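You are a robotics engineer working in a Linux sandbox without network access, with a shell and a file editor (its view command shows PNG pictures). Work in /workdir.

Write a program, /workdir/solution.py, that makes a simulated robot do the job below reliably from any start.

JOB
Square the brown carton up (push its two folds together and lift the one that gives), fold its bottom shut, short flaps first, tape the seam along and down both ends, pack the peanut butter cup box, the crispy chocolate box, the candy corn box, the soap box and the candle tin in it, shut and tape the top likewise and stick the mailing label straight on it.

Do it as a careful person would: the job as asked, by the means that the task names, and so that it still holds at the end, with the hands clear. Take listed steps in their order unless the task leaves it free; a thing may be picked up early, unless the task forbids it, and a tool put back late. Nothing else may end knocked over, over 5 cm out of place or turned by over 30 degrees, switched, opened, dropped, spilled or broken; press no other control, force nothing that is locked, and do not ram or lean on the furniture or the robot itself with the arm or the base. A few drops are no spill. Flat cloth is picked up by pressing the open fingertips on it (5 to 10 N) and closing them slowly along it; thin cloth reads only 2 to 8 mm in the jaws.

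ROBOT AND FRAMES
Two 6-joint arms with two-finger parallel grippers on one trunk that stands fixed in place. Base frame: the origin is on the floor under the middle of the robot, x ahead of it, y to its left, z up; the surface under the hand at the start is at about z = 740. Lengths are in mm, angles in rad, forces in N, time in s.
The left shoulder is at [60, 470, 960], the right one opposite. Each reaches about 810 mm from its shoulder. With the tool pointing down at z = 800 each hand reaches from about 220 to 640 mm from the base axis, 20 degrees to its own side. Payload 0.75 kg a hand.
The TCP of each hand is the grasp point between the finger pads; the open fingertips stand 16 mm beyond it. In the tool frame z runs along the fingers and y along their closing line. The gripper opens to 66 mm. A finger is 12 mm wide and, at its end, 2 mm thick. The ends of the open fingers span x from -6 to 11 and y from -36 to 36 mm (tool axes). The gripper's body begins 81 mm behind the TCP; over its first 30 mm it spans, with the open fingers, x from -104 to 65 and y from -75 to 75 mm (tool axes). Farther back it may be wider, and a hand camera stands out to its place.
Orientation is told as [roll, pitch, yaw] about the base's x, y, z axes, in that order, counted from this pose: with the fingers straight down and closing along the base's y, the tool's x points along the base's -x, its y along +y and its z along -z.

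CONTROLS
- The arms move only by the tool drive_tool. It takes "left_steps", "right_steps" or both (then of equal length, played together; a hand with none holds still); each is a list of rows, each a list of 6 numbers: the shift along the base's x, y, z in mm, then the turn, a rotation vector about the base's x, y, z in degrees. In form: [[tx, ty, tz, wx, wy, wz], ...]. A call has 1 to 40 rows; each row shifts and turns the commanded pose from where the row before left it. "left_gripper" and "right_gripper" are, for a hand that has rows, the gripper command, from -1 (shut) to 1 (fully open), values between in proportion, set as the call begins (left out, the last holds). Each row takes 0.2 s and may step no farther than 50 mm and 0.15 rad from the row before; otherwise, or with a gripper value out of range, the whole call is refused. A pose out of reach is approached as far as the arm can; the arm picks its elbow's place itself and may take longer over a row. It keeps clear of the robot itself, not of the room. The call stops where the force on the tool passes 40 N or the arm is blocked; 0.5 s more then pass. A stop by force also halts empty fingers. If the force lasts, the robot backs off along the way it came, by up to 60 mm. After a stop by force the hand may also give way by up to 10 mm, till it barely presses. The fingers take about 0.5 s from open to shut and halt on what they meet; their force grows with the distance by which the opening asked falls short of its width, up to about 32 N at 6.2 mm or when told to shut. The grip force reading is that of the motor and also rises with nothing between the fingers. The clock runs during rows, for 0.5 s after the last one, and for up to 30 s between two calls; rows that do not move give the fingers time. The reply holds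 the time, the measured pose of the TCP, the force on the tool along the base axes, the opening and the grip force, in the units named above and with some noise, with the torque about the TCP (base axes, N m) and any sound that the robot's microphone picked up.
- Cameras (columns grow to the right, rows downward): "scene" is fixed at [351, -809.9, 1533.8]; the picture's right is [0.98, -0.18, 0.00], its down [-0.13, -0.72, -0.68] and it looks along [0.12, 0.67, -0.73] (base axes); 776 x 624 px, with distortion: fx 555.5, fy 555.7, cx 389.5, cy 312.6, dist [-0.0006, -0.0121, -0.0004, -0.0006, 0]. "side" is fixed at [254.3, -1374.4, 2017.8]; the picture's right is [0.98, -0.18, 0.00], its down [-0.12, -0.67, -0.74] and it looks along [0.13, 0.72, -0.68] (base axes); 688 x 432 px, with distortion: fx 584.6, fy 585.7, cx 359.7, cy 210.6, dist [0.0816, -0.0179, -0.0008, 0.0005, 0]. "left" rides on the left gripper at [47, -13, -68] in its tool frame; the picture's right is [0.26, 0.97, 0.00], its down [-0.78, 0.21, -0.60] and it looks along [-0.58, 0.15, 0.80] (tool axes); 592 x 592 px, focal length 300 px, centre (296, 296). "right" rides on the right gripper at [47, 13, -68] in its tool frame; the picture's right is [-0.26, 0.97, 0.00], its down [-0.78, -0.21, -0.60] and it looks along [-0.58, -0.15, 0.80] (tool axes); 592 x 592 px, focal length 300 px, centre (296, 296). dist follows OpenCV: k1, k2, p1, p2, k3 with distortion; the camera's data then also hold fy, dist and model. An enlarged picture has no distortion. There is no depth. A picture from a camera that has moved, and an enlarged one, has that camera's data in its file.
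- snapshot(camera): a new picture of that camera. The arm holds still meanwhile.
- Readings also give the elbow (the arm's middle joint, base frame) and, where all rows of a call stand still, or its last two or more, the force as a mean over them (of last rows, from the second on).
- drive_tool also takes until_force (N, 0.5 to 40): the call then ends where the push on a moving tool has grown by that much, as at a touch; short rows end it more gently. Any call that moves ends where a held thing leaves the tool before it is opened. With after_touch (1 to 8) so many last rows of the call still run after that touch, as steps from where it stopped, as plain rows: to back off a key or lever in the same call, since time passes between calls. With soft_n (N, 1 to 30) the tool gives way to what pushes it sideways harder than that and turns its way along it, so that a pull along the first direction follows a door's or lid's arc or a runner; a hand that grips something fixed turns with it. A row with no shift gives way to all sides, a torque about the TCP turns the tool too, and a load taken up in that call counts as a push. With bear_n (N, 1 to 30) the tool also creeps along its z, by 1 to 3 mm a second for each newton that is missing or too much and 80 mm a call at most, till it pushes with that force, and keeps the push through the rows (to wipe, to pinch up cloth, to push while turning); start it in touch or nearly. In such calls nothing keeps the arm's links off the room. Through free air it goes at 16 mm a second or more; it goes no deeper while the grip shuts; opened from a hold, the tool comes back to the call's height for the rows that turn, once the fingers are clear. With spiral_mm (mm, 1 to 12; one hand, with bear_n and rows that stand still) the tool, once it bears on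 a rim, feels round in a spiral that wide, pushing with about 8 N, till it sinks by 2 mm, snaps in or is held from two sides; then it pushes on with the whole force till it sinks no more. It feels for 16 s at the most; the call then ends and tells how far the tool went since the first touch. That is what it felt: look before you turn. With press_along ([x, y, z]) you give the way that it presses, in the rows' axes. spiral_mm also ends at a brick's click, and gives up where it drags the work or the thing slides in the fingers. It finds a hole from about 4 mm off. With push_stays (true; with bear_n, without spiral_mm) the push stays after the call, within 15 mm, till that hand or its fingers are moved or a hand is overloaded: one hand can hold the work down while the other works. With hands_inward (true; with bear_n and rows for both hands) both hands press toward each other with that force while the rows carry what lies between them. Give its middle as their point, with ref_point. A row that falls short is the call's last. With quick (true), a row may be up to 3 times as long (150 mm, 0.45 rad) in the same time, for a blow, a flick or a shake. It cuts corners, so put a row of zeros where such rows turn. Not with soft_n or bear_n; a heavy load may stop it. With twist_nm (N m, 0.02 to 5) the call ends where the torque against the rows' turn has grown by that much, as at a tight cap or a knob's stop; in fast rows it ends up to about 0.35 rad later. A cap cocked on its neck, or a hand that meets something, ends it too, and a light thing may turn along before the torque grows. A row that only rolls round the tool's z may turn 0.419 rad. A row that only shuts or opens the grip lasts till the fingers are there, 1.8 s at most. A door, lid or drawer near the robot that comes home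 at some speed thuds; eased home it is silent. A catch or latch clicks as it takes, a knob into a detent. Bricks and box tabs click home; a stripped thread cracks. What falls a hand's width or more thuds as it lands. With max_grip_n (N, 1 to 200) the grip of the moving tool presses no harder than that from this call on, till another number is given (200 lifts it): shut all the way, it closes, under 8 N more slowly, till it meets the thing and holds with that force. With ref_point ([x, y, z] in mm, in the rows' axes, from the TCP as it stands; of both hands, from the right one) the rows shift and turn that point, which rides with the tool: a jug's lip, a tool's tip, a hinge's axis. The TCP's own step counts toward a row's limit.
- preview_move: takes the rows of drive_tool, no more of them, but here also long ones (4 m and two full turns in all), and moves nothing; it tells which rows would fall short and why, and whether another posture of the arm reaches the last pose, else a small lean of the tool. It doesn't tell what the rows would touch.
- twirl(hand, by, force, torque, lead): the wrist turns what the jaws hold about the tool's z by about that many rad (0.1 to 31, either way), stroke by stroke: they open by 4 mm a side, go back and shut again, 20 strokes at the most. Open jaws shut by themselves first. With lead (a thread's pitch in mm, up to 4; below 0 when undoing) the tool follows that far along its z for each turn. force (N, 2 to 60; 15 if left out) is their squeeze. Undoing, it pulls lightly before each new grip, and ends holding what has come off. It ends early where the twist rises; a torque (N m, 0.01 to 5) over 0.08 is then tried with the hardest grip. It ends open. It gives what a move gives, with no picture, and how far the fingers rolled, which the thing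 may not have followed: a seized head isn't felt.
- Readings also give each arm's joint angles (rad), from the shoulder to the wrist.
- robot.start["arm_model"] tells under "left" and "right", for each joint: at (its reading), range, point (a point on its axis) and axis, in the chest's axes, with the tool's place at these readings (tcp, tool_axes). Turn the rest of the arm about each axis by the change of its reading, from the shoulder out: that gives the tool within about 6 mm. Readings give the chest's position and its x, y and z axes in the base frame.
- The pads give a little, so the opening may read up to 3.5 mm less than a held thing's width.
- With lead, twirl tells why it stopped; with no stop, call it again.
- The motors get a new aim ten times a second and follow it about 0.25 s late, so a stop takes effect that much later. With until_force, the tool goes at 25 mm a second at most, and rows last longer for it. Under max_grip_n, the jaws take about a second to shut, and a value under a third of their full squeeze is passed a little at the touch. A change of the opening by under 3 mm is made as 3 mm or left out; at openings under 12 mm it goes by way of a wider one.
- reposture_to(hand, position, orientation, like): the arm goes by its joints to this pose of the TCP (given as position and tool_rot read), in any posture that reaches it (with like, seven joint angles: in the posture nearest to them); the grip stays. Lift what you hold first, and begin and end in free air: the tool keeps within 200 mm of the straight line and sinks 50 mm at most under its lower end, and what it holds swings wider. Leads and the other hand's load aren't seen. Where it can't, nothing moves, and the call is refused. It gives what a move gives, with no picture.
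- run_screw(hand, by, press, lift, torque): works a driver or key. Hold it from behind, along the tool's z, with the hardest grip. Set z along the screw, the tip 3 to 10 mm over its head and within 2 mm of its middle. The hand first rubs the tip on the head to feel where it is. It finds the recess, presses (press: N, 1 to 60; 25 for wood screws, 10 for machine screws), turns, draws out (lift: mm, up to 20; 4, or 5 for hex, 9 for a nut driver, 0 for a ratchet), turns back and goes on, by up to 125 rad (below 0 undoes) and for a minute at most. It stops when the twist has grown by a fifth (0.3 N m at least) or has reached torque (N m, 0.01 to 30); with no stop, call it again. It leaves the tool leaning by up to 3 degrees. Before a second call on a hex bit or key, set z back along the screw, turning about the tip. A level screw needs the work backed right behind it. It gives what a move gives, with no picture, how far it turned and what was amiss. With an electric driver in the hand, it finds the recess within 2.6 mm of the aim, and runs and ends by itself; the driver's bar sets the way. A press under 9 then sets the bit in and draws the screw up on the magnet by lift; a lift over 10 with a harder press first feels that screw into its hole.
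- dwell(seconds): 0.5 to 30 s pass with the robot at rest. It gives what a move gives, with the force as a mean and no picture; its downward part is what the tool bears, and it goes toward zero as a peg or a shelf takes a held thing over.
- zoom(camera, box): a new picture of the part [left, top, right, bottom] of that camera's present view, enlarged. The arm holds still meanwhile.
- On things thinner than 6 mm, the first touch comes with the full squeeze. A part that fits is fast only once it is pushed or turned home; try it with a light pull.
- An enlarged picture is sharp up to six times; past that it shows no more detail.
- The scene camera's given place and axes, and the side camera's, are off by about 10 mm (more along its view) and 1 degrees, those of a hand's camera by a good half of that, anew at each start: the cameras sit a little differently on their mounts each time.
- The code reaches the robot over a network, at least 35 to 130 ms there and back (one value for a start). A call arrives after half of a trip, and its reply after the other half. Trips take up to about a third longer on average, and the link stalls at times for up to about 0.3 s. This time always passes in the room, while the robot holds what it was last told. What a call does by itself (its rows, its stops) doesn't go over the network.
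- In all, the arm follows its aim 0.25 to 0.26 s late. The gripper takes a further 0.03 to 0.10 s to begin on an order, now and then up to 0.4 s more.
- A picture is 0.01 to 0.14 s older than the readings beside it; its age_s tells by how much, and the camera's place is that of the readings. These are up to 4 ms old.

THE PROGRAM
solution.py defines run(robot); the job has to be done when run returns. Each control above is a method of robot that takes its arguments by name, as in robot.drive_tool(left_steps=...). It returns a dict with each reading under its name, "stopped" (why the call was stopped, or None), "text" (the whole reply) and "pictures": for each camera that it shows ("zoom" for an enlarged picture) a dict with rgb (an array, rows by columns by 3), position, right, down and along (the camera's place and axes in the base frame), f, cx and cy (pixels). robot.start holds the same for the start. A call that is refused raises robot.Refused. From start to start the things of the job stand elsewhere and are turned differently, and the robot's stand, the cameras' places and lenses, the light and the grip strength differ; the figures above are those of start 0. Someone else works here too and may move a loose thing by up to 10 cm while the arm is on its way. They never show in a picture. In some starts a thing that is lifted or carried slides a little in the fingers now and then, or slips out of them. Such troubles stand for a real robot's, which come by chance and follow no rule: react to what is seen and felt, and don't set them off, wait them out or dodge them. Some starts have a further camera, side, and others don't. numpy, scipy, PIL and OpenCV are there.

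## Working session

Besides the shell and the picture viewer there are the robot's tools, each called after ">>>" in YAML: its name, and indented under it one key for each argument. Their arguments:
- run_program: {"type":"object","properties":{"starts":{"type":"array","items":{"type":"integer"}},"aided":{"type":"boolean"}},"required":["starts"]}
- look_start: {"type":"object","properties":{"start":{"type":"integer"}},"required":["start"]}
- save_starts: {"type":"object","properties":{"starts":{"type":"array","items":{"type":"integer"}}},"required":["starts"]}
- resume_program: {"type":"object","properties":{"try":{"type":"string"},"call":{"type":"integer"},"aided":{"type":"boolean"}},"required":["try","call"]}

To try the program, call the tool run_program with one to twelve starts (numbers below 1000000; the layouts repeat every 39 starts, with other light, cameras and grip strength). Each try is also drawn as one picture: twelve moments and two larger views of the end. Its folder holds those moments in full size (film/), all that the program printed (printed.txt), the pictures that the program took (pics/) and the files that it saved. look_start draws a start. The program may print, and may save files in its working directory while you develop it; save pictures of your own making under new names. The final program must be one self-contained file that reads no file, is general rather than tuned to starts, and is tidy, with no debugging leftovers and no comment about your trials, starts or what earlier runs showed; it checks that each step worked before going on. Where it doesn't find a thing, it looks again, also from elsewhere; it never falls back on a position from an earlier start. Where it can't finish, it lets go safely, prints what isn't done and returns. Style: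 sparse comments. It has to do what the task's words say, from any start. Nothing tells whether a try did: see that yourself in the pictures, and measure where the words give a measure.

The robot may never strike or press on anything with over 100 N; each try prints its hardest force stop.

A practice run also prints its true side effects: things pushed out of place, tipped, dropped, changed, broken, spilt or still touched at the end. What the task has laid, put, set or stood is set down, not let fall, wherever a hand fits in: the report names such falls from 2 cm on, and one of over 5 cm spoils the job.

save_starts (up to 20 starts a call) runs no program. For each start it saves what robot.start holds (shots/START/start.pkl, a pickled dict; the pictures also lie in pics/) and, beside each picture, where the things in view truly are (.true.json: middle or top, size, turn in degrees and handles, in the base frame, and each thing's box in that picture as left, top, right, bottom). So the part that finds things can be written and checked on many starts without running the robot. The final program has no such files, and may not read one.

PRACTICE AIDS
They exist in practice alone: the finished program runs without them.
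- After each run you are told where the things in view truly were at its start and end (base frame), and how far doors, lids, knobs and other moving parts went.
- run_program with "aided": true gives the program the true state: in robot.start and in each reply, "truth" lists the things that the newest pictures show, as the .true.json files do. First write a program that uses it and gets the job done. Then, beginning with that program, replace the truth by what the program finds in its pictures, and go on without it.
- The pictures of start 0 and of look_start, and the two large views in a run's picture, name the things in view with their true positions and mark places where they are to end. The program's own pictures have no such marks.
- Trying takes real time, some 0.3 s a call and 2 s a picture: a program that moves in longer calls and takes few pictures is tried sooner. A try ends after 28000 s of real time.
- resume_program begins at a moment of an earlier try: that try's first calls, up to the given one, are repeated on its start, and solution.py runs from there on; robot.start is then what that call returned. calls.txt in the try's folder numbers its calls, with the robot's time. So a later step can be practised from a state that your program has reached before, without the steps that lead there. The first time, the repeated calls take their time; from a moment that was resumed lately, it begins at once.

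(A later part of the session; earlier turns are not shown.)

```bash
cd /workdir && cat src/a_geometry.py src/b_rig.py src/c1_things.py
```

```text
"""Squares, tapes, packs and labels the carton with both arms. Lengths in mm, angles in degrees (joints in rad)."""
import collections
import itertools

import cv2
import numpy as np
from scipy.optimize import least_squares, minimize
from scipy.spatial.transform import Rotation


class Trouble(Exception):
    """A step did not work."""


# ---------------------------------------------------------------- geometry

X, Y, Z = np.eye(3)
ZERO = np.zeros(3)
HANDS = ('left', 'right')
SIDE = {'left': 1, 'right': -1}
DOWN, FORWARD = np.diag([-1.0, 1.0, -1.0]), np.diag([1.0, -1.0, -1.0])
norm = np.linalg.norm


def vec(*values):
    return np.array(values, float)


def unit(v):
    return np.asarray(v, float) / norm(v)


def sin(degrees):
    return np.sin(np.radians(degrees))


def cos(degrees):
    return np.cos(np.radians(degrees))


def wrap(degrees, period=360):
    return (degrees + period / 2) % period - period / 2


def cross(a, b):
    return np.array([a[1] * b[2] - a[2] * b[1], a[2] * b[0] - a[0] * b[2], a[0] * b[1] - a[1] * b[0]])


def from_rotvec(w):
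    return cv2.Rodrigues(np.asarray(w, float))[0]


def to_rotvec(R):
    return Rotation.from_matrix(R).as_rotvec()


def rot(axis, degrees):
    return from_rotvec(unit(axis) * np.radians(degrees))


def aim(z, x=None, y=None):
    """Tool axes with the fingers along z and the x or y axis as near as can be to the one given."""
    z = unit(z)
    y = unit(cross(z, x) if y is None else y - z * (y @ z))
    return np.column_stack([cross(y, z), y, z])


def steps(first, last, size):
    return np.linspace(first, last, max(1, int(np.ceil(abs(last - first) / size))) + 1)


class Pose:
    """Place and axes of the TCP, with the force that the hand is to exert."""

    def __init__(self, p, R, F=ZERO):
        self.p, self.R, self.F = np.asarray(p, float), R, np.asarray(F, float)

    def __add__(self, shift):
        return Pose(self.p + shift, self.R, self.F)

    def at(self, point):
        return self.p + self.R @ point

    def back(self, distance):
        return Pose(self.p - distance * self.R[:, 2], self.R)


TIP = vec(4, 0, 16)


def placed(p, R, F=ZERO, point=TIP):
    """The pose that puts a point of the tool at p."""
    return Pose(p - R @ point, R, F)


# ---------------------------------------------------------------- arm model

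SHOULDER = {h: vec(60, 470 * SIDE[h], 960) for h in HANDS}
MIRROR = {'left': vec(-1, 1, 1, -1, 1, -1), 'right': np.ones(6)}
LOWEST = vec(-3.054, -1.815, 0.035, -3.054, -1.833, -3.054)
HIGHEST = vec(3.054, 1.222, 3.107, 3.054, 2.199, 3.054)
UPPER_ARM, FOREARM, WRIST, REACH = vec(60, 0, 300), 300, 200, 590
STIFFNESS = vec(70, 300, 230, 60, 100, 8) * 1e3
FRICTION = vec(3, 1.5, 5.5, 3.5, 4.3, 3.5) / 1e3
GEAR_LOSS = vec(0.3, 0.6, 0.6, 0.3, 0.3, 0.3)
SAG = vec(0, 39, 19, 86, 20, 0) / 1e6


def chain(hand, q):
    """TCP, tool axes, and a point and the direction of each joint's axis."""
    q = q * MIRROR[hand]
    frames = [np.eye(3)]
    for axis, angle in zip((Z, Y, Y, Z, Y, Z), q):
        frames.append(frames[-1] @ from_rotvec(axis * angle))
    shoulder = SHOULDER[hand]
    elbow = shoulder + frames[2] @ UPPER_ARM
    wrist = elbow + FOREARM * frames[3][:, 2]
    axes = np.array([frame[:, k] for frame, k in zip(frames[1:], (2, 1, 1, 2, 1, 2))]) * MIRROR[hand][:, None]
    return wrist + WRIST * frames[6][:, 2], frames[6], np.array([shoulder, shoulder, elbow, wrist, wrist, wrist]), axes


def forward(hand, q):
    return Pose(*chain(hand, q)[:2])


def stretch(hand, pose):
    return norm(pose.at(-WRIST * Z) - SHOULDER[hand])


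def inverse(hand, pose, near=None):
    """Joint angles, in the wrist posture nearest to the given ones; out of reach the arm is straight."""
    w = pose.at(-WRIST * Z) - SHOULDER[hand]
    upper = norm(UPPER_ARM)
    d = np.clip(norm(w), 60, upper + FOREARM - 0.5)
    slope = np.arctan2(np.hypot(w[0], w[1]), w[2])
    q1 = np.arctan2(w[1], w[0])
    q2 = slope - np.arccos((upper ** 2 + d * d - FOREARM ** 2) / (2 * upper * d)) - np.arctan2(*UPPER_ARM[::2])
    q3 = slope + np.arccos((FOREARM ** 2 + d * d - upper ** 2) / (2 * FOREARM * d)) - q2
    M = (from_rotvec(Z * q1) @ from_rotvec(Y * (q2 + q3))).T @ pose.R
    postures = [MIRROR[hand] * vec(q1, q2, q3, np.arctan2(s * M[1, 2], s * M[0, 2]),
                                   s * np.arccos(np.clip(M[2, 2], -1, 1)), np.arctan2(s * M[2, 1], -s * M[2, 0]))
                for s in (1, -1)]
    if near is None:
        return postures[0]
    for q in postures:
        q[3::2] += 2 * np.pi * np.round((near - q)[3::2] / (2 * np.pi))
    return min(postures, key=lambda q: np.abs(q - near).sum())


def joint_room(q):
    return min((q - LOWEST).min(), (HIGHEST - q).min())


def deflection(hand, q, loads):
    """How far the soft joints give under the arm's own weight and under (force, tool point) loads."""
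    p, R, points, axes = chain(hand, q)
    weights = np.array([points[3]] * 3 + [p - 100 * R[:, 2]] * 3)
    total = -SAG * np.cross(axes, weights - points)[:, 2]
    for force, point in loads:
        total += np.cross(axes, p + R @ point - points) @ force / STIFFNESS
    return total


def shoulder_moment(hand, q, loads=()):
    """The weight that the shoulder has to lift, in kg m."""
    p, R, points, axes = chain(hand, q)
    masses = [(1.16, points[2]), (0.55, points[3]), (1.12, p - 100 * R[:, 2])]
    masses += [(-force[2] / 9.81, p + R @ point) for force, point in loads]
    return sum(mass * cross(point - points[1], -Z) @ axes[1] for mass, point in masses) / 1000


# ---------------------------------------------------------------- motion

class Arm:
    """Turns true poses into commands, allowing for the joints' offsets, softness and friction."""

    def __init__(self, hand, reply):
        self.hand = hand
        self.offsets, self.mount_error = np.zeros(6), np.zeros(6)
        self.point, self.loads = TIP, []
        self.read(reply)
        self.restart()

    def read(self, reply):
        self.angles = np.delete(reply[self.hand + '_joint angles'], 2)
        self.opening = reply[self.hand + '_opening']
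        self.reading = Pose(reply[self.hand + '_position'],
                            Rotation.from_euler('xyz', reply[self.hand + '_tool_rot']).as_matrix() @ DOWN)

    def restart(self):
        self.sent, self.goal, self.q = self.reading, self.pose, self.angles + self.offsets
        self.lead, self.trim = np.zeros(6), ZERO

    @property
    def pose(self):
        return forward(self.hand, self.angles + self.offsets)

    @property
    def tip(self):
        return self.pose.at(self.point)

    @property
    def error(self):
        return self.goal.at(self.point) - self.tip

    def command(self, goal, q):
        give = deflection(self.hand, q, self.loads + [(-goal.F, self.point)])
        friction = self.lead * (FRICTION + GEAR_LOSS * np.abs(give))
        return forward(self.hand, q - give + friction - self.offsets)

    def row(self, goal):
        q = inverse(self.hand, goal + self.trim, self.q)
        if joint_room(q) < -0.05 or stretch(self.hand, goal) > REACH + 16:
            raise Trouble(f'the {self.hand} hand cannot reach {goal.p.round()}')
        self.lead = np.where(np.abs(q - self.q) > 0.0015, np.sign(q - self.q), self.lead)
        self.goal, self.q = goal, q
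        command = self.command(goal, q)
        row = np.r_[command.p - self.sent.p, np.degrees(to_rotvec(command.R @ self.sent.R.T))]
        row /= max(1, norm(row[:3]) / 49.5, norm(row[3:]) / 8.5)
        row = np.r_[row[:3].round(1), row[3:].round(2)]
        self.sent = Pose(self.sent.p + row[:3], from_rotvec(np.radians(row[3:])) @ self.sent.R)
        return row.tolist()

    def between(self, a, b, share):
        R = from_rotvec(to_rotvec(b.R @ a.R.T) * share) @ a.R
        start = a.at(self.point)
        return placed(start + (b.at(self.point) - start) * share, R, a.F + (b.F - a.F) * share, self.point)


def by_hand(make):
    return {h: make(h) for h in HANDS}


class Rig:
    def __init__(self, robot):
        self.robot = robot
        self.arms = by_hand(lambda h: Arm(h, robot.start))
        self.heard = ''

    def call(self, control, **arguments):
        reply = getattr(self.robot, control)(**arguments)
        if control != 'snapshot':
            for arm in self.arms.values():
                arm.read(reply)
            self.heard += reply.get('heard') or ''
        return reply

    def drive(self, paths, **options):
        rows = {h + '_steps': [self.arms[h].row(goal) for goal in path] for h, path in paths.items()}
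        stopped = self.call('drive_tool', **rows, **options)['stopped']
        if stopped:
            for h in paths:
                self.arms[h].restart()
            raise Trouble(stopped)

    def move(self, ways, speed=28, turn=6, **options):
        """Straight lines through the poses given for each hand; speed and turn are per row."""
        ways = {h: [self.arms[h].goal] + (way if isinstance(way, list) else [way]) for h, way in ways.items()}
        paths = {h: [] for h in ways}
        for i in range(1, max(map(len, ways.values()))):
            legs = {h: (way[min(i, len(way)) - 1], way[min(i, len(way) - 1)]) for h, way in ways.items()}
            count = int(np.ceil(max(max(norm(b.p - a.p) / speed, norm(b.F - a.F) / 2.5, 0.1,
                                        np.degrees(norm(to_rotvec(b.R @ a.R.T))) / turn) for a, b in legs.values())))
            for h, leg in legs.items():
                paths[h] += [self.arms[h].between(*leg, (k + 1) / count) for k in range(count)]
        for i in range(0, max(map(len, paths.values())), 40):
            self.drive({h: path[i:i + 40] for h, path in paths.items()}, **options)

    def swing(self, goals, turn=7.5, arch=0, **options):
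        """A move by the joints, into the usual wrist posture."""
        spans = {h: (self.arms[h].q, inverse(h, goal)) for h, goal in goals.items()}
        shares = steps(0, 1, 0.08 / max(np.abs(b - a).max() + 1e-6 for a, b in spans.values()))[1:]
        for h in goals:
            self.arms[h].trim = ZERO
        self.move({h: [forward(h, a + (b - a) * s) + arch * sin(180 * s) * Z for s in shares]
                   for h, (a, b) in spans.items()}, 42, turn, **options)

    def reposture(self, hand, goal, near=None):
        arm = self.arms[hand]
        q = inverse(hand, goal, near)
        arm.lead, arm.trim = np.zeros(6), ZERO
        command = arm.command(goal, q)
        position, angles = command.p.round(1), Rotation.from_matrix(command.R @ DOWN).as_euler('xyz').round(4)
        reply = self.call('reposture_to', hand=hand, position=position.tolist(), orientation=angles.tolist(),
                          like=np.insert(q - arm.offsets, 2, 0).round(3).tolist())
        arm.goal, arm.q = goal, inverse(hand, goal, arm.angles)
        arm.sent = Pose(position, Rotation.from_euler('xyz', angles).as_matrix() @ DOWN)
        if reply['stopped']:
            arm.restart()
            raise Trouble(reply['stopped'])

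    def correct(self, hand, axes=np.eye(3), gain=0.7):
        """Takes a part of the present error along the given axes into the coming rows."""
        arm, axes = self.arms[hand], np.reshape(axes, (-1, 3))
        arm.trim = np.clip(arm.trim + gain * axes.T @ (axes @ arm.error), -20, 20)

    def settle(self, hands, tolerance=2.0, axes=np.eye(3)):
        for _ in range(3):
            off = [h for h in hands if norm(np.reshape(axes, (-1, 3)) @ self.arms[h].error) > tolerance]
            if not off:
                return
            for h in off:
                self.correct(h, axes)
            self.drive({h: [self.arms[h].goal] for h in off})

    def shift(self, shifts, **options):
        self.move({h: Pose(self.arms[h].goal.p + shift, self.arms[h].goal.R) for h, shift in shifts.items()}, **options)

    def grip(self, hands, opening, rows=2, **options):
        orders = {h + '_gripper': min(1.0, opening / 33 - 1) for h in hands}
        self.drive({h: [self.arms[h].goal] * rows for h in hands}, **orders, **options)

    def wait(self, seconds):
        self.call('dwell', seconds=seconds)


# ---------------------------------------------------------------- the things

TABLE, BOARD = 740, 746
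PLATFORM_EDGE, PLATFORM_TOP = 182, 833
TOOL_BOARD, TREAT_BOARD = (165, 140), (160, 100)
HALF_N, HALF_T, HALF_DEPTH, SKIN, FLAP = 86.5, 121.5, 50.5, 2, 86
HALF_FLAT, HALF_OPEN = 205, 137
FOOTPRINT = (HALF_N + SKIN, HALF_T + SKIN)
RIM = {'bottom up': 927, 'upright': 843}
HEIGHT = {'flat': 760, 'tube': 917, 'bottom up': 1013, 'on its side': 917, 'upright': 929}
LYING_Z = 828.5
GUN_Z, ROLLER, ROLL, ROLL_AT = 775, 12.5, 54, vec(-109, 58, 0)
LABEL, LABEL_Z = (114, 76), 821

Treat = collections.namedtuple('Treat', 'name length width height hue n t base offset lean')
TREATS = [Treat('peanut butter cup box', 110, 52, 28, 170, -33, 32, 0, 0, 0),
          Treat('crispy chocolate box', 105, 50, 26, 95, 33, 42, 0, 0, 0),
          Treat('candy corn box', 85, 50, 30, 46, 33, 42, 26, 0, 0),
          Treat('soap box', 75, 50, 30, 270, -33, 70, 28, 17, 0),
          Treat('candle tin', 54, 54, 36, 20, -33, 0, 28, 0, 8)]


class Place:
    """A spot on the table with a heading. The carton's axes are n (across the seam), t (along it) and z."""

    def __init__(self, x, y, yaw):
        self.c, self.yaw, self.R = vec(x, y, 0), yaw, rot(Z, yaw)
        self.n, self.t = self.R[:, 0], self.R[:, 1]

    def __repr__(self):
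        return f'({self.c[0]:.1f}, {self.c[1]:.1f}) turned {self.yaw:.1f}'

    @property
    def values(self):
        return vec(*self.c[:2], self.yaw)

    def at(self, n=0, t=0, z=0):
        return self.c + self.R @ vec(n, t, z)

    def world(self, points):
        return self.c + points @ self.R.T

    def local(self, points):
        return (points - self.c) @ self.R

    def moved(self, n=0, t=0, turn=0):
        return Place(*self.at(n, t)[:2], self.yaw + turn)

    def toward(self, other, share):
        return Place(*(self.values + (other.values - self.values) * share))

    def near(self, other, distance, turn):
        return norm(self.c - other.c) <= distance and abs(wrap(self.yaw - other.yaw)) <= turn

    def tip(self, p, R, F=ZERO, point=TIP):
        return placed(self.at(*p), self.R @ R, self.R @ F, point)

    def corners(self, half):
        return self.world(vec([1, 1, 0], [-1, 1, 0], [-1, -1, 0], [1, -1, 0]) * vec(*half, 0))

    def gap(self, half, points):
        """How far the points lie outside the rectangle that is centred here; below zero inside."""
        d = np.abs(self.local(points)[..., :2]) - half
        return norm(np.maximum(d, 0), axis=-1) + np.minimum(d.max(-1), 0)


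def apart(a, half_a, b, half_b):
    """The gap between two rectangles."""
    return max((np.abs(p.local(q.at())[:2]) - half_p - np.abs(p.R.T @ q.R)[:2, :2] @ half_q).max()
               for p, half_p, q, half_q in ((a, half_a, b, half_b), (b, half_b, a, half_a)))
```

```bash
cd /workdir && cat src/c2_vision.py dev/h.py exp/full.py build.py sh.sh last.sh; cat dev/ed.py; ls exp | tail -30
```

```text
# ---------------------------------------------------------------- cameras

MOUNT_AT = by_hand(lambda h: vec(47.55, -12.6 * SIDE[h], -67.77))
MOUNT_AXES = by_hand(lambda h: Rotation.from_matrix([[0.2561 * SIDE[h], -0.7757, -0.5768],
                                                     [0.9666, 0.2055 * SIDE[h], 0.1528 * SIDE[h]],
                                                     [0, -0.5967, 0.8025]]).as_matrix())


class View:
    """A picture of a hand's camera, with the joint angles at which it was taken."""

    def __init__(self, arm, picture):
        self.hand, self.rgb, self.opening = arm.hand, picture['rgb'], arm.opening
        self.f, self.middle = picture['f'], vec(picture['cx'], picture['cy']) - 0.5
        axes = Rotation.from_matrix(np.column_stack([picture[k] for k in ('right', 'down', 'along')])).as_matrix()
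        tool = placed(vec(*picture['position']), axes @ MOUNT_AXES[self.hand].T, point=MOUNT_AT[self.hand])
        self.angles = inverse(self.hand, tool, arm.angles)
        self.adjust(arm.offsets, arm.mount_error)

    def adjust(self, offsets, mount_error):
        self.tool = forward(self.hand, self.angles + offsets)
        self.C = self.tool.at(MOUNT_AT[self.hand] + mount_error[:3])
        self.R = self.tool.R @ from_rotvec(mount_error[3:]) @ MOUNT_AXES[self.hand]

    def project(self, points):
        local = (points - self.C) @ self.R
        return local[..., :2] / np.maximum(local[..., 2:], 1e-3) * self.f + self.middle

    def rays(self, pixels):
        """Directions in the camera's own axes."""
        d = (np.asarray(pixels, float) - self.middle) / self.f
        d = np.concatenate([d, np.ones(d.shape[:-1] + (1,))], -1)
        return d / norm(d, axis=-1, keepdims=True)

    def on_level(self, pixels, z):
        d = self.rays(pixels) @ self.R.T
        return self.C + d * ((z - self.C[2]) / d[..., 2:])


def matches(views):
    """Pairs of views and of rays that show the same point."""
    sift, found, rows = cv2.SIFT_create(1200, contrastThreshold=0.02), [], []
    for view in views:
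        bright = np.median([other.rgb.max(2) for other in views if other.hand == view.hand], axis=0)
        mask = cv2.erode((bright > 0.5 * np.percentile(bright, 75)).astype(np.uint8), np.ones((11, 11)))
        points, looks = sift.detectAndCompute(cv2.cvtColor(view.rgb, cv2.COLOR_RGB2GRAY), mask)
        found.append((view.rays([point.pt for point in points]), looks))
    for (i, (rays_a, a)), (j, (rays_b, b)) in itertools.combinations(enumerate(found), 2):
        rows += [np.r_[i, j, rays_a[best.queryIdx], rays_b[best.trainIdx]]
                 for best, second in cv2.BFMatcher().knnMatch(a, b, k=2) if best.distance < 0.7 * second.distance]
    rows = np.array(rows)
    return rows[:, 0].astype(int), rows[:, 1].astype(int), rows[:, 2:5], rows[:, 5:]


def calibration(views):
    """For each hand, the offsets of the joints and the error of the camera's mount that make the views agree."""
    i, j, rays_a, rays_b = matches(views)
    spread = np.r_[np.radians([1.5, 0.5, 0.5, 3, 1.5, 1.5]), 3, 3, 3, np.radians([0.4] * 3)]

    def unpack(x):
        return {h: np.split(part * spread, 2) for h, part in zip(HANDS, np.split(x, 2))}

    def misfit(x):
        for view in views:
            view.adjust(*unpack(x)[view.hand])
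        C, R = np.array([view.C for view in views]), np.array([view.R for view in views])
        a, b = np.einsum('nij,nj->ni', R[i], rays_a), np.einsum('nij,nj->ni', R[j], rays_b)
        normal_a, normal_b = np.cross(C[j] - C[i], a), np.cross(C[j] - C[i], b)
        return views[0].f * (normal_a * b).sum(1) / np.sqrt((normal_a ** 2 + normal_b ** 2).sum(1))

    x = np.zeros(24)
    for scale in (12, 6, 3, 1.5, 0.7, 0.4, 0.4):
        weight = 0.5 / scale / (1 + (misfit(x) / scale) ** 2)
        x = least_squares(lambda x: np.r_[misfit(x) * weight, x], x, max_nfev=6).x
    if (np.abs(misfit(x)) < 1).sum() < 200:
        raise Trouble('the pictures of the hands do not agree')
    return unpack(x)
import sys,os,pickle,time
from sol import *
import sol
np.set_printoptions(precision=1, suppress=True, linewidth=220)
LOG=open('log.txt','a')
def log(*a): print(*a,file=LOG,flush=True)
Base=getattr(sol,'Job',Rig)
class Dev(Base):
    watch=['C']; verbose=False
    def __init__(s,robot,run=None,call=0,old=False):
        os.makedirs('st',exist_ok=True); s.count=call; s.truth=None; s.time=0
        if run and not old:
            d=pickle.load(open(f'/workdir/runs/{run}/st/{call}','rb')); s.__dict__.update(d); s.robot=robot
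        elif run:
            n,cal,raw,cmd,mem=pickle.load(open(f'/workdir/runs/{run}/st/{call}','rb')); Rig.__init__(s,robot); s.cams=mem['cams']; s.old=mem
            for h,a in s.arms.items(): a.offsets,a.mount_error=cal[h][:6],cal[h][6:]; a.restart()
        else:
            Base.__init__(s,robot)
            s.cams={c:{**{k:v for k,v in p.items() if k!='rgb'},'shape':p['rgb'].shape} for c,p in robot.start['pictures'].items()}
        s.reply=robot.start
    def save(s): pickle.dump({k:v for k,v in s.__dict__.items() if k not in('robot','reply','views')},open(f'st/{s.count}','wb'))
    def keep(s):
        if s.count and not os.path.exists(f'st/{s.count}'): s.save()
    def drive(s,paths,**k):
        s.keep(); before={h:s.arms[h].angles for h in paths}; Base.drive(s,paths,**k)
        with open('rec.pkl','ab') as f:
            for h in paths:
                a=s.arms[h]; pickle.dump(dict(n=s.count,h=h,q0=before[h],q=a.angles,qc=inverse(h,a.sent,a.angles),lead=a.lead,F=a.goal.F,point=a.point,loads=a.loads,off=a.offsets,opening=a.opening),f)
    def reposture(s,*a,**k): s.keep(); return Base.reposture(s,*a,**k)
    def call(s,control,**k):
        if control in('snapshot','dwell'): s.keep()
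        r=Base.call(s,control,**k); s.count+=1
        if 'time' in r and control!='snapshot': s.reply=r; s.time=r['time']
        if r.get('truth'): s.truth=r['truth']
        if r.get('stopped'): log('STOP',s.count,r['stopped'][:110])
        if r.get('heard') and s.verbose: log('  heard',s.count,r['heard'])
        return r
    def status(s,tag='',hands=HANDS):
        t=f'[{s.count}] {tag} t={s.time}'
        for h in hands:
            a=s.arms[h]; t+=f' | {h[0]} {a.tip} e{-a.error} r{np.degrees(norm(to_rotvec(a.goal.R@a.pose.R.T))):.1f} F{np.array(s.reply.get(h+"_force",0))} o{a.opening}'
        log(t)
    def peek(s,tag='',cam='scene',at=(430,0,830),r=330,show=True):
        c=s.cams[cam]; P=(vec(*at)-c['position'])@np.column_stack([c['right'],c['down'],c['along']]); u=P[:2]/P[2]*c['f']+(c['cx'],c['cy']); k=r*c['f']/norm(P); H,W=c['shape'][:2]
        box=[int(max(0,u[0]-k)),int(max(0,u[1]-k*.8)),int(min(W,u[0]+k)),int(min(H,u[1]+k*.8))]
        if not os.path.exists(f'st/{s.count}'): s.save()
        r=s.robot.zoom(camera=cam,box=box); s.count+=1
        cv2.imwrite(f'p{s.count:03d}_{tag}.png',r['pictures']['zoom']['rgb'][:,:,::-1]); s.truth=r.get('truth')
        if show and s.truth: s.show()
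    def show(s):
        o=[]
        for t in s.truth:
            n=t['name'].replace('brown carton','C').replace(' flap','').replace('bottom','B').replace('top','T')
            if 'now' in t: o.append(f"{n[2:]}={t['now']:.0f}")
            elif n in s.watch: o.append(f"{n} {t['centre']} y{t['yaw']} t{t['tilt']}")
        log('     ',', '.join(sorted(o)))
    def tr(s,cam='scene'): s.call('snapshot',camera=cam); s.truth and s.show()
    def thing(s,name): return next((t for t in s.truth or () if t['name']==name),None)
    def hp(s,h,tag=''):
        r=s.call('snapshot',camera=h); cv2.imwrite(f'p{s.count:03d}_{h[0]}{tag}.png',r['pictures'][h]['rgb'][:,:,::-1])
        a=s.arms[h]; pickle.dump((h,r['pictures'][h],a.angles,a.offsets,a.mount_error,r.get('truth')),open(f'view{s.count}.pkl','wb'))
from truth import *
def pack_view(v):
    d=dict(v.__dict__); d['rgb']=cv2.imencode('.png',v.rgb)[1]; return d
class Aided(Dev):
    """perception from the truth; records the views"""
    after=True
    def look(s,hands=HANDS):
        out=[]; s.seen={}
        for h in hands:
            s.truth=None; v=Base.look(s,[h])[0]; v.truth=s.truth; v.n=s.count; s.seen.update(names(s.truth)); out.append(v)
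        return out
    def complete(s,f):
        for cam in ('scene','side','left','right'):
            r=f(s.seen)
            if r: return r
            if cam in s.cams: s.truth=None; s.call('snapshot',camera=cam); s.seen.update(names(s.truth))
        return f(s.seen)
    def record(s,kind,views,**k):
        os.makedirs('vw',exist_ok=True)
        pickle.dump(dict(kind=kind,views=[pack_view(v) for v in views],truth=s.seen,shape=s.shape,box=s.box,angles=dict(s.angles),bench=s.bench,grasp=s.grasp,
            arms={h:(a.pose,a.opening) for h,a in s.arms.items()},**k),open(f'vw/{s.count:03d}_{kind}.pkl','wb'))
    def find_things(s,views):
        for v in views: v.adjust(s.arms[v.hand].offsets,s.arms[v.hand].mount_error); s.seen.update(names(v.truth))
        T=s.seen; lab=true_label(T); tr={t:true_treat(T,t) for t in TREATS}; tb=T['treat board']; ob=T['tool board']
        s.record('things',views)
        s.bench=Bench(lab.moved(-199,469),[(Place(*ob['centre'][:2],ob['yaw']+90),TOOL_BOARD),(Place(*tb['centre'][:2],tb['yaw']+90),TREAT_BOARD)],true_gun(T),lab,tr)
        s.box=true_box(T,'flat',None)[0]; log('things',s.box,tb,ob,s.bench.gun,lab)
    def find_carton(s,views,guess):
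        r=s.complete(lambda T:true_box(T,s.shape,guess)); s.record('carton',views,guess=guess)
        if not r: log('no truth',sorted(s.seen)); return False
        s.box=r[0]; s.angles={k:v for k,v in r[1].items() if k[0]!='wall'}
        w=s.seen.get(C+' left wall',{}); f=s.seen.get(C,{}); s.slant=w.get('now',s.slant)
        log(f'[{s.count}] t={s.time} {s.shape} {s.box} d{guess.local(s.box.c)[:2]} {s.box.yaw-guess.yaw:.1f} wall {w.get("now")} z {w.get("centre",[0]*3)[2]} tilt {f.get("tilt")}',' '.join(f'{k[0][0]}{k[1][0].upper()}={v:.0f}' for k,v in s.angles.items()))
        if s.shape!='flat' and abs(w.get('now',90)-90)>15: raise Trouble('not square')
        return True
    def find_gun(s,views):
        g=s.complete(true_gun); s.record('gun',views); s.bench.gun=g; return True
    def find_label(s,views):
        g=s.complete(true_label); s.record('label',views); s.bench.label=g; return True
    def find_treat(s,treat,views):
        g=s.complete(lambda T:true_treat(T,treat)); s.record('treat',views,treat=treat.name); s.bench.treats[treat]=g; return True
    def find_grasp(s,views):
        g=s.complete(lambda T:T.get('black tape gun')); s.record('grasp',views); P=s.arms['right'].pose
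        c=(vec(*g['centre'])-P.p)@P.R; h=(vec(*g['handles'][0])-P.p)@P.R
        def res(x):
            G=Grasp(x[0],vec(x[1],0,x[2])); return np.r_[G.roller+G.R@vec(-141,50,0)-c,G.roller+G.R@vec(-235,33,0)-h,x[1:]*0.05]
        x=least_squares(res,[8,0,0]).x; s.grasp=Grasp(x[0],vec(x[1],0,x[2])); log('  grasp',x,res(x),s.arms['right'].opening)
    def find_label_in_hand(s,views,spot):
        g=s.complete(lambda T:T.get('mailing label')); s.record('inhand',views,spot=spot); d=spot.local(vec(*g['centre'])); log('  label in hand',d,g['yaw'],g['tilt'],spot)
        return spot.moved(0,-d[1])
    def steps(s,first=0,last=99):
        for i,st in enumerate(s.STEPS):
            if first<=i<=last:
                s.save(); log(f'--- {i} {st} call {s.count} t={s.time}'); s.heard=''
                try: getattr(s,st)()
                except (Trouble,s.robot.Refused) as e: log('TROUBLE',e); s.status(); s.peek('trouble'); return
                if s.after: s.peek(st,show=False)
                if s.heard: log('  heard',s.heard[:600])
        s.wait(.5); s.save()
    def gun_state(b,tag=''):
        A=b.arms['right']; box=b.box
        G=box.R.T@A.pose.R@b.grasp.R; b.call('snapshot',camera='scene'); g=b.thing('black tape gun'); T=names(b.truth)
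        if not g: return log(' ',tag,b.count,box.local(A.tip),'gun unseen')
        c=box.local(vec(*g['centre'])); h=box.local(vec(*g['handles'][0])); d=(h-c)[1:]; lean=np.degrees(np.arctan2(d[0],d[1])-np.arctan2(17,94))
        M=rot(X,-lean)@np.column_stack([-Z,-Y,-X]); roller=c-M@vec(-141,50,0)
        w=T.get(C+' left wall'); 
        log(' ',tag,b.count,box.local(A.tip),'lean %.1f'%np.degrees(np.arctan2(-G[1,0],-G[2,0])),'true',roller,'%.1f'%lean,'wall',w and box.local(vec(*w['centre'])),A.opening)
def run(robot):
    b=Aided(robot,'093_start16',338); b.verbose=True
    b.steps(11,14)
"""build.py final | build.py <experiment file>"""
import sys,glob,shutil
src=''.join(open(f).read() for f in sorted(glob.glob('/workdir/src/*.py')))
open('/workdir/dev/sol.py','w').write(src)
if len(sys.argv)>1:
    if sys.argv[1]=='final': open('/workdir/solution.py','w').write(src)
    else: open('/workdir/solution.py','w').write("import sys; sys.path.insert(0,'/workdir/dev')\nfrom h import *\n"+open(sys.argv[1]).read())
#!/bin/bash
# show last run: log + montage of peeks
D=$(/workdir/last.sh); echo $D; cut -c1-${W:-260} $D/log.txt | tail -${N:-60}; grep -v "^truly" $D/printed.txt | tail -8 | cut -c1-300
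python3 -c "import cv2,numpy;cv2.imwrite(\"/workdir/v/a.png\",numpy.zeros((8,8,3)))" 2>/dev/null; F=$(ls $D/p[0-9]*.png 2>/dev/null); [ -n "$F" ] && python3 /workdir/mont.py /workdir/v/a.png ${1:-4} ${2:-400} $F
#!/bin/bash
ls -d /workdir/runs/* | sort -t/ -k4 -n | tail -${1:-1} | head -1
def sub(f,a,b):
    s=open(f).read(); assert a in s,(f,a); open(f,'w').write(s.replace(a,b,1))
def between(f,a,b,new):
    s=open(f).read(); i=s.index(a); j=s.index(b,i+1) if b else len(s); open(f,'w').write(s[:i]+new+s[j:])
A='/workdir/src/a_geometry.py'; B='/workdir/src/b_rig.py'; T='/workdir/src/c1_things.py'; V='/workdir/src/c2_vision.py'; P='/workdir/src/d_paths.py'; L='/workdir/src/e_plan.py'; J='/workdir/src/f_job.py'
e1.py
e2.py
e3.py
full.py
```

```bash
cd /workdir; cat dev/truth.py; cat exp/e3.py; ls runs | tail -20; cat runs/095*/log.txt | tail; cat runs/096*/log.txt
```

```text
"""true state from truth lists"""
from sol import *
def names(truth): return {t['name']:t for t in truth or ()}
C='brown carton'
def walls(T):
    W={k:vec(*T[n]['centre']) for k,n in(('front',C),('back',C+' back wall'),('left',C+' left wall'),('right',C+' right wall')) if n in T}
    return W
def true_box(T,shape,guess):
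    """place, angles; None if the truth is not complete"""
    W=walls(T)
    if shape=='flat':
        if C not in T: return None
        return Place(*T[C]['centre'][:2],T[C]['yaw']+90).moved(0,-85),{}
    if not('left' in W and 'right' in W): return None
    c=(W['left']+W['right'])/2; t=W['left']-W['right']; yaw=guess.yaw+wrap(bearing(t)-90-guess.yaw,180)
    box=Place(c[0],c[1],yaw); A={}
    if shape in RIM:
        end='bottom' if shape=='bottom up' else 'top'
        for side,kind in(('left','short'),('right','short'),('front','long'),('back','long')):
            f=T.get(f'{C} {side} {end} flap')
            if f is None: return None
            p=box.local(vec(*f['pivot'])); A[kind,'left' if p[1 if kind=='short' else 0]>0 else 'right']=f['now']
    else:
        if C+' left wall' in T: A['wall','left']=T[C+' left wall']['now']
    return box,A
def true_gun(T):
    g=T.get('black tape gun')
    return g and Place(*g['centre'][:2],g['yaw']).moved(141,-50)
def true_label(T):
    g=T.get('mailing label')
    return g and Place(*g['centre'][:2],g['yaw']+90)
def true_treat(T,t):
    g=T.get(t.name)
    return g and Place(*g['centre'][:2],g['yaw'])
def run(robot):
    b=Aided(robot,'072_start16',35); self=b
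    flat=self.box; shift=82; tube=flat.moved(0,85-shift)
    def pose(h,angle,*a):
        return (backing if h=='left' else raising)(flat.moved(0,-np.interp(angle,[28,76],[0,shift])),angle,*a)
    self.approach(by_hand(lambda h: pose(h,2,9,14,0)),left_gripper=-1)
    self.move(by_hand(lambda h: pose(h,2,6,0,0)),speed=4); self.settle(HANDS,1.2)
    self.move(by_hand(lambda h: pose(h,2,0,0,.3)),speed=3); b.status('touch')
    self.move(by_hand(lambda h: pose(h,2))); b.status('pushed'); b.tr()
    A=[2,22,45,70,90]
    for a0,a1 in zip(A,A[1:]):
        self.move(both(pose, steps(a0, a1, 3 if a0>2 else 2))); b.status(str(a1)); b.peek(str(a1))
    self.move({'left':[pose('left',90,25,10,0),pose('left',90,90,90,0),pose('left',90,150,190,0)]}); b.status('left up'); b.peek('up')
    for a0,a1 in ((90,112),(112,138)):
        self.move({'right': [pose('right',a) for a in steps(a0,a1,4)]}); b.status(str(a1)); b.peek(str(a1))
    self.wait(10)
    self.move({'right': [pose('right',a,0,0,(a-90)/60) for a in steps(135,90,7.5)]+[pose('right',90,10,50,0)]}); b.peek('end')
077_start16
078_start16
079_start16
080_start16
081_start16
082_start16
083_start16
084_start16
085_start16
086_start16
087_start16
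088_start16
089_start16
090_start16
091_start16
092_start16
093_start16
094_start16
095_start16
096_start16
--- 11 fold_long_flaps_over_contents call 338 t=652.6
STOP 352 stopped in row 16 (left hand): the force on the tool passed its limit at 44 N (the readings are from after the
TROUBLE stopped in row 16 (left hand): the force on the tool passed its limit at 44 N (the readings are from after the stop); the commanded pose is now the measured one
[352]  t=682.0 | l [420.9  96.5 877.6] e[-0. -0. -0.] r0.0 F[-1.   1.7  4.5] o0.0 | r [341.1  34.9 833.5] e[-0. -0. -0.] r0.0 F[-0.6 -1.3 -1. ] o0.0
      C [490.0, 140.0, 792.0] y-41.0 t90, back B=90, back T=1, back wall=92, front T=1, left B=90, left T=61, left wall=88, right T=92
[344] B t=664.6 | l [425.5  87.4 836.2] e[-1.3 -1.  -0.4] r0.8 F[-2.7  2.5  4.2] o65.8 | r [247.3  43.5 906.7] e[-0.4  0.5  1.4] r0.4 F[ 0.7  0.3 -1.9] o0.0
      C [452.0, 22.0, 792.0] y-89.0 t90, back B=90, back T=1, back wall=92, front T=1, left B=90, left T=99, left wall=88, right B=90, right T=93
[347] a t=666.4 | l [421.3  85.1 833.1] e[-2.9 -3.2 -3.5] r1.0 F[ 3.7 -2.   0.8] o65.8 | r [277.4  44.8 904.5] e[-5.3  1.1 -0.4] r0.6 F[-2.9 -4.6  1. ] o0.0
      C [452.0, 22.0, 792.0] y-89.0 t90, back B=90, back T=3, back wall=92, front T=1, left B=90, left T=102, left wall=88, right B=90, right T=93
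[350] a t=667.8 | l [421.2  86.5 833.7] e[-0.1 -1.8 -2.9] r0.8 F[ 7.9 -3.7  0.1] o66.0 | r [285.1  48.3 902.4] e[-12.4   4.4   0.4] r1.6 F[-5.6 -4.8  1.2] o0.0
      C [453.0, 23.0, 792.0] y-89.0 t90, back B=90, back T=10, back wall=92, front T=1, left B=90, left T=102, left wall=88, right B=90, right T=93
```

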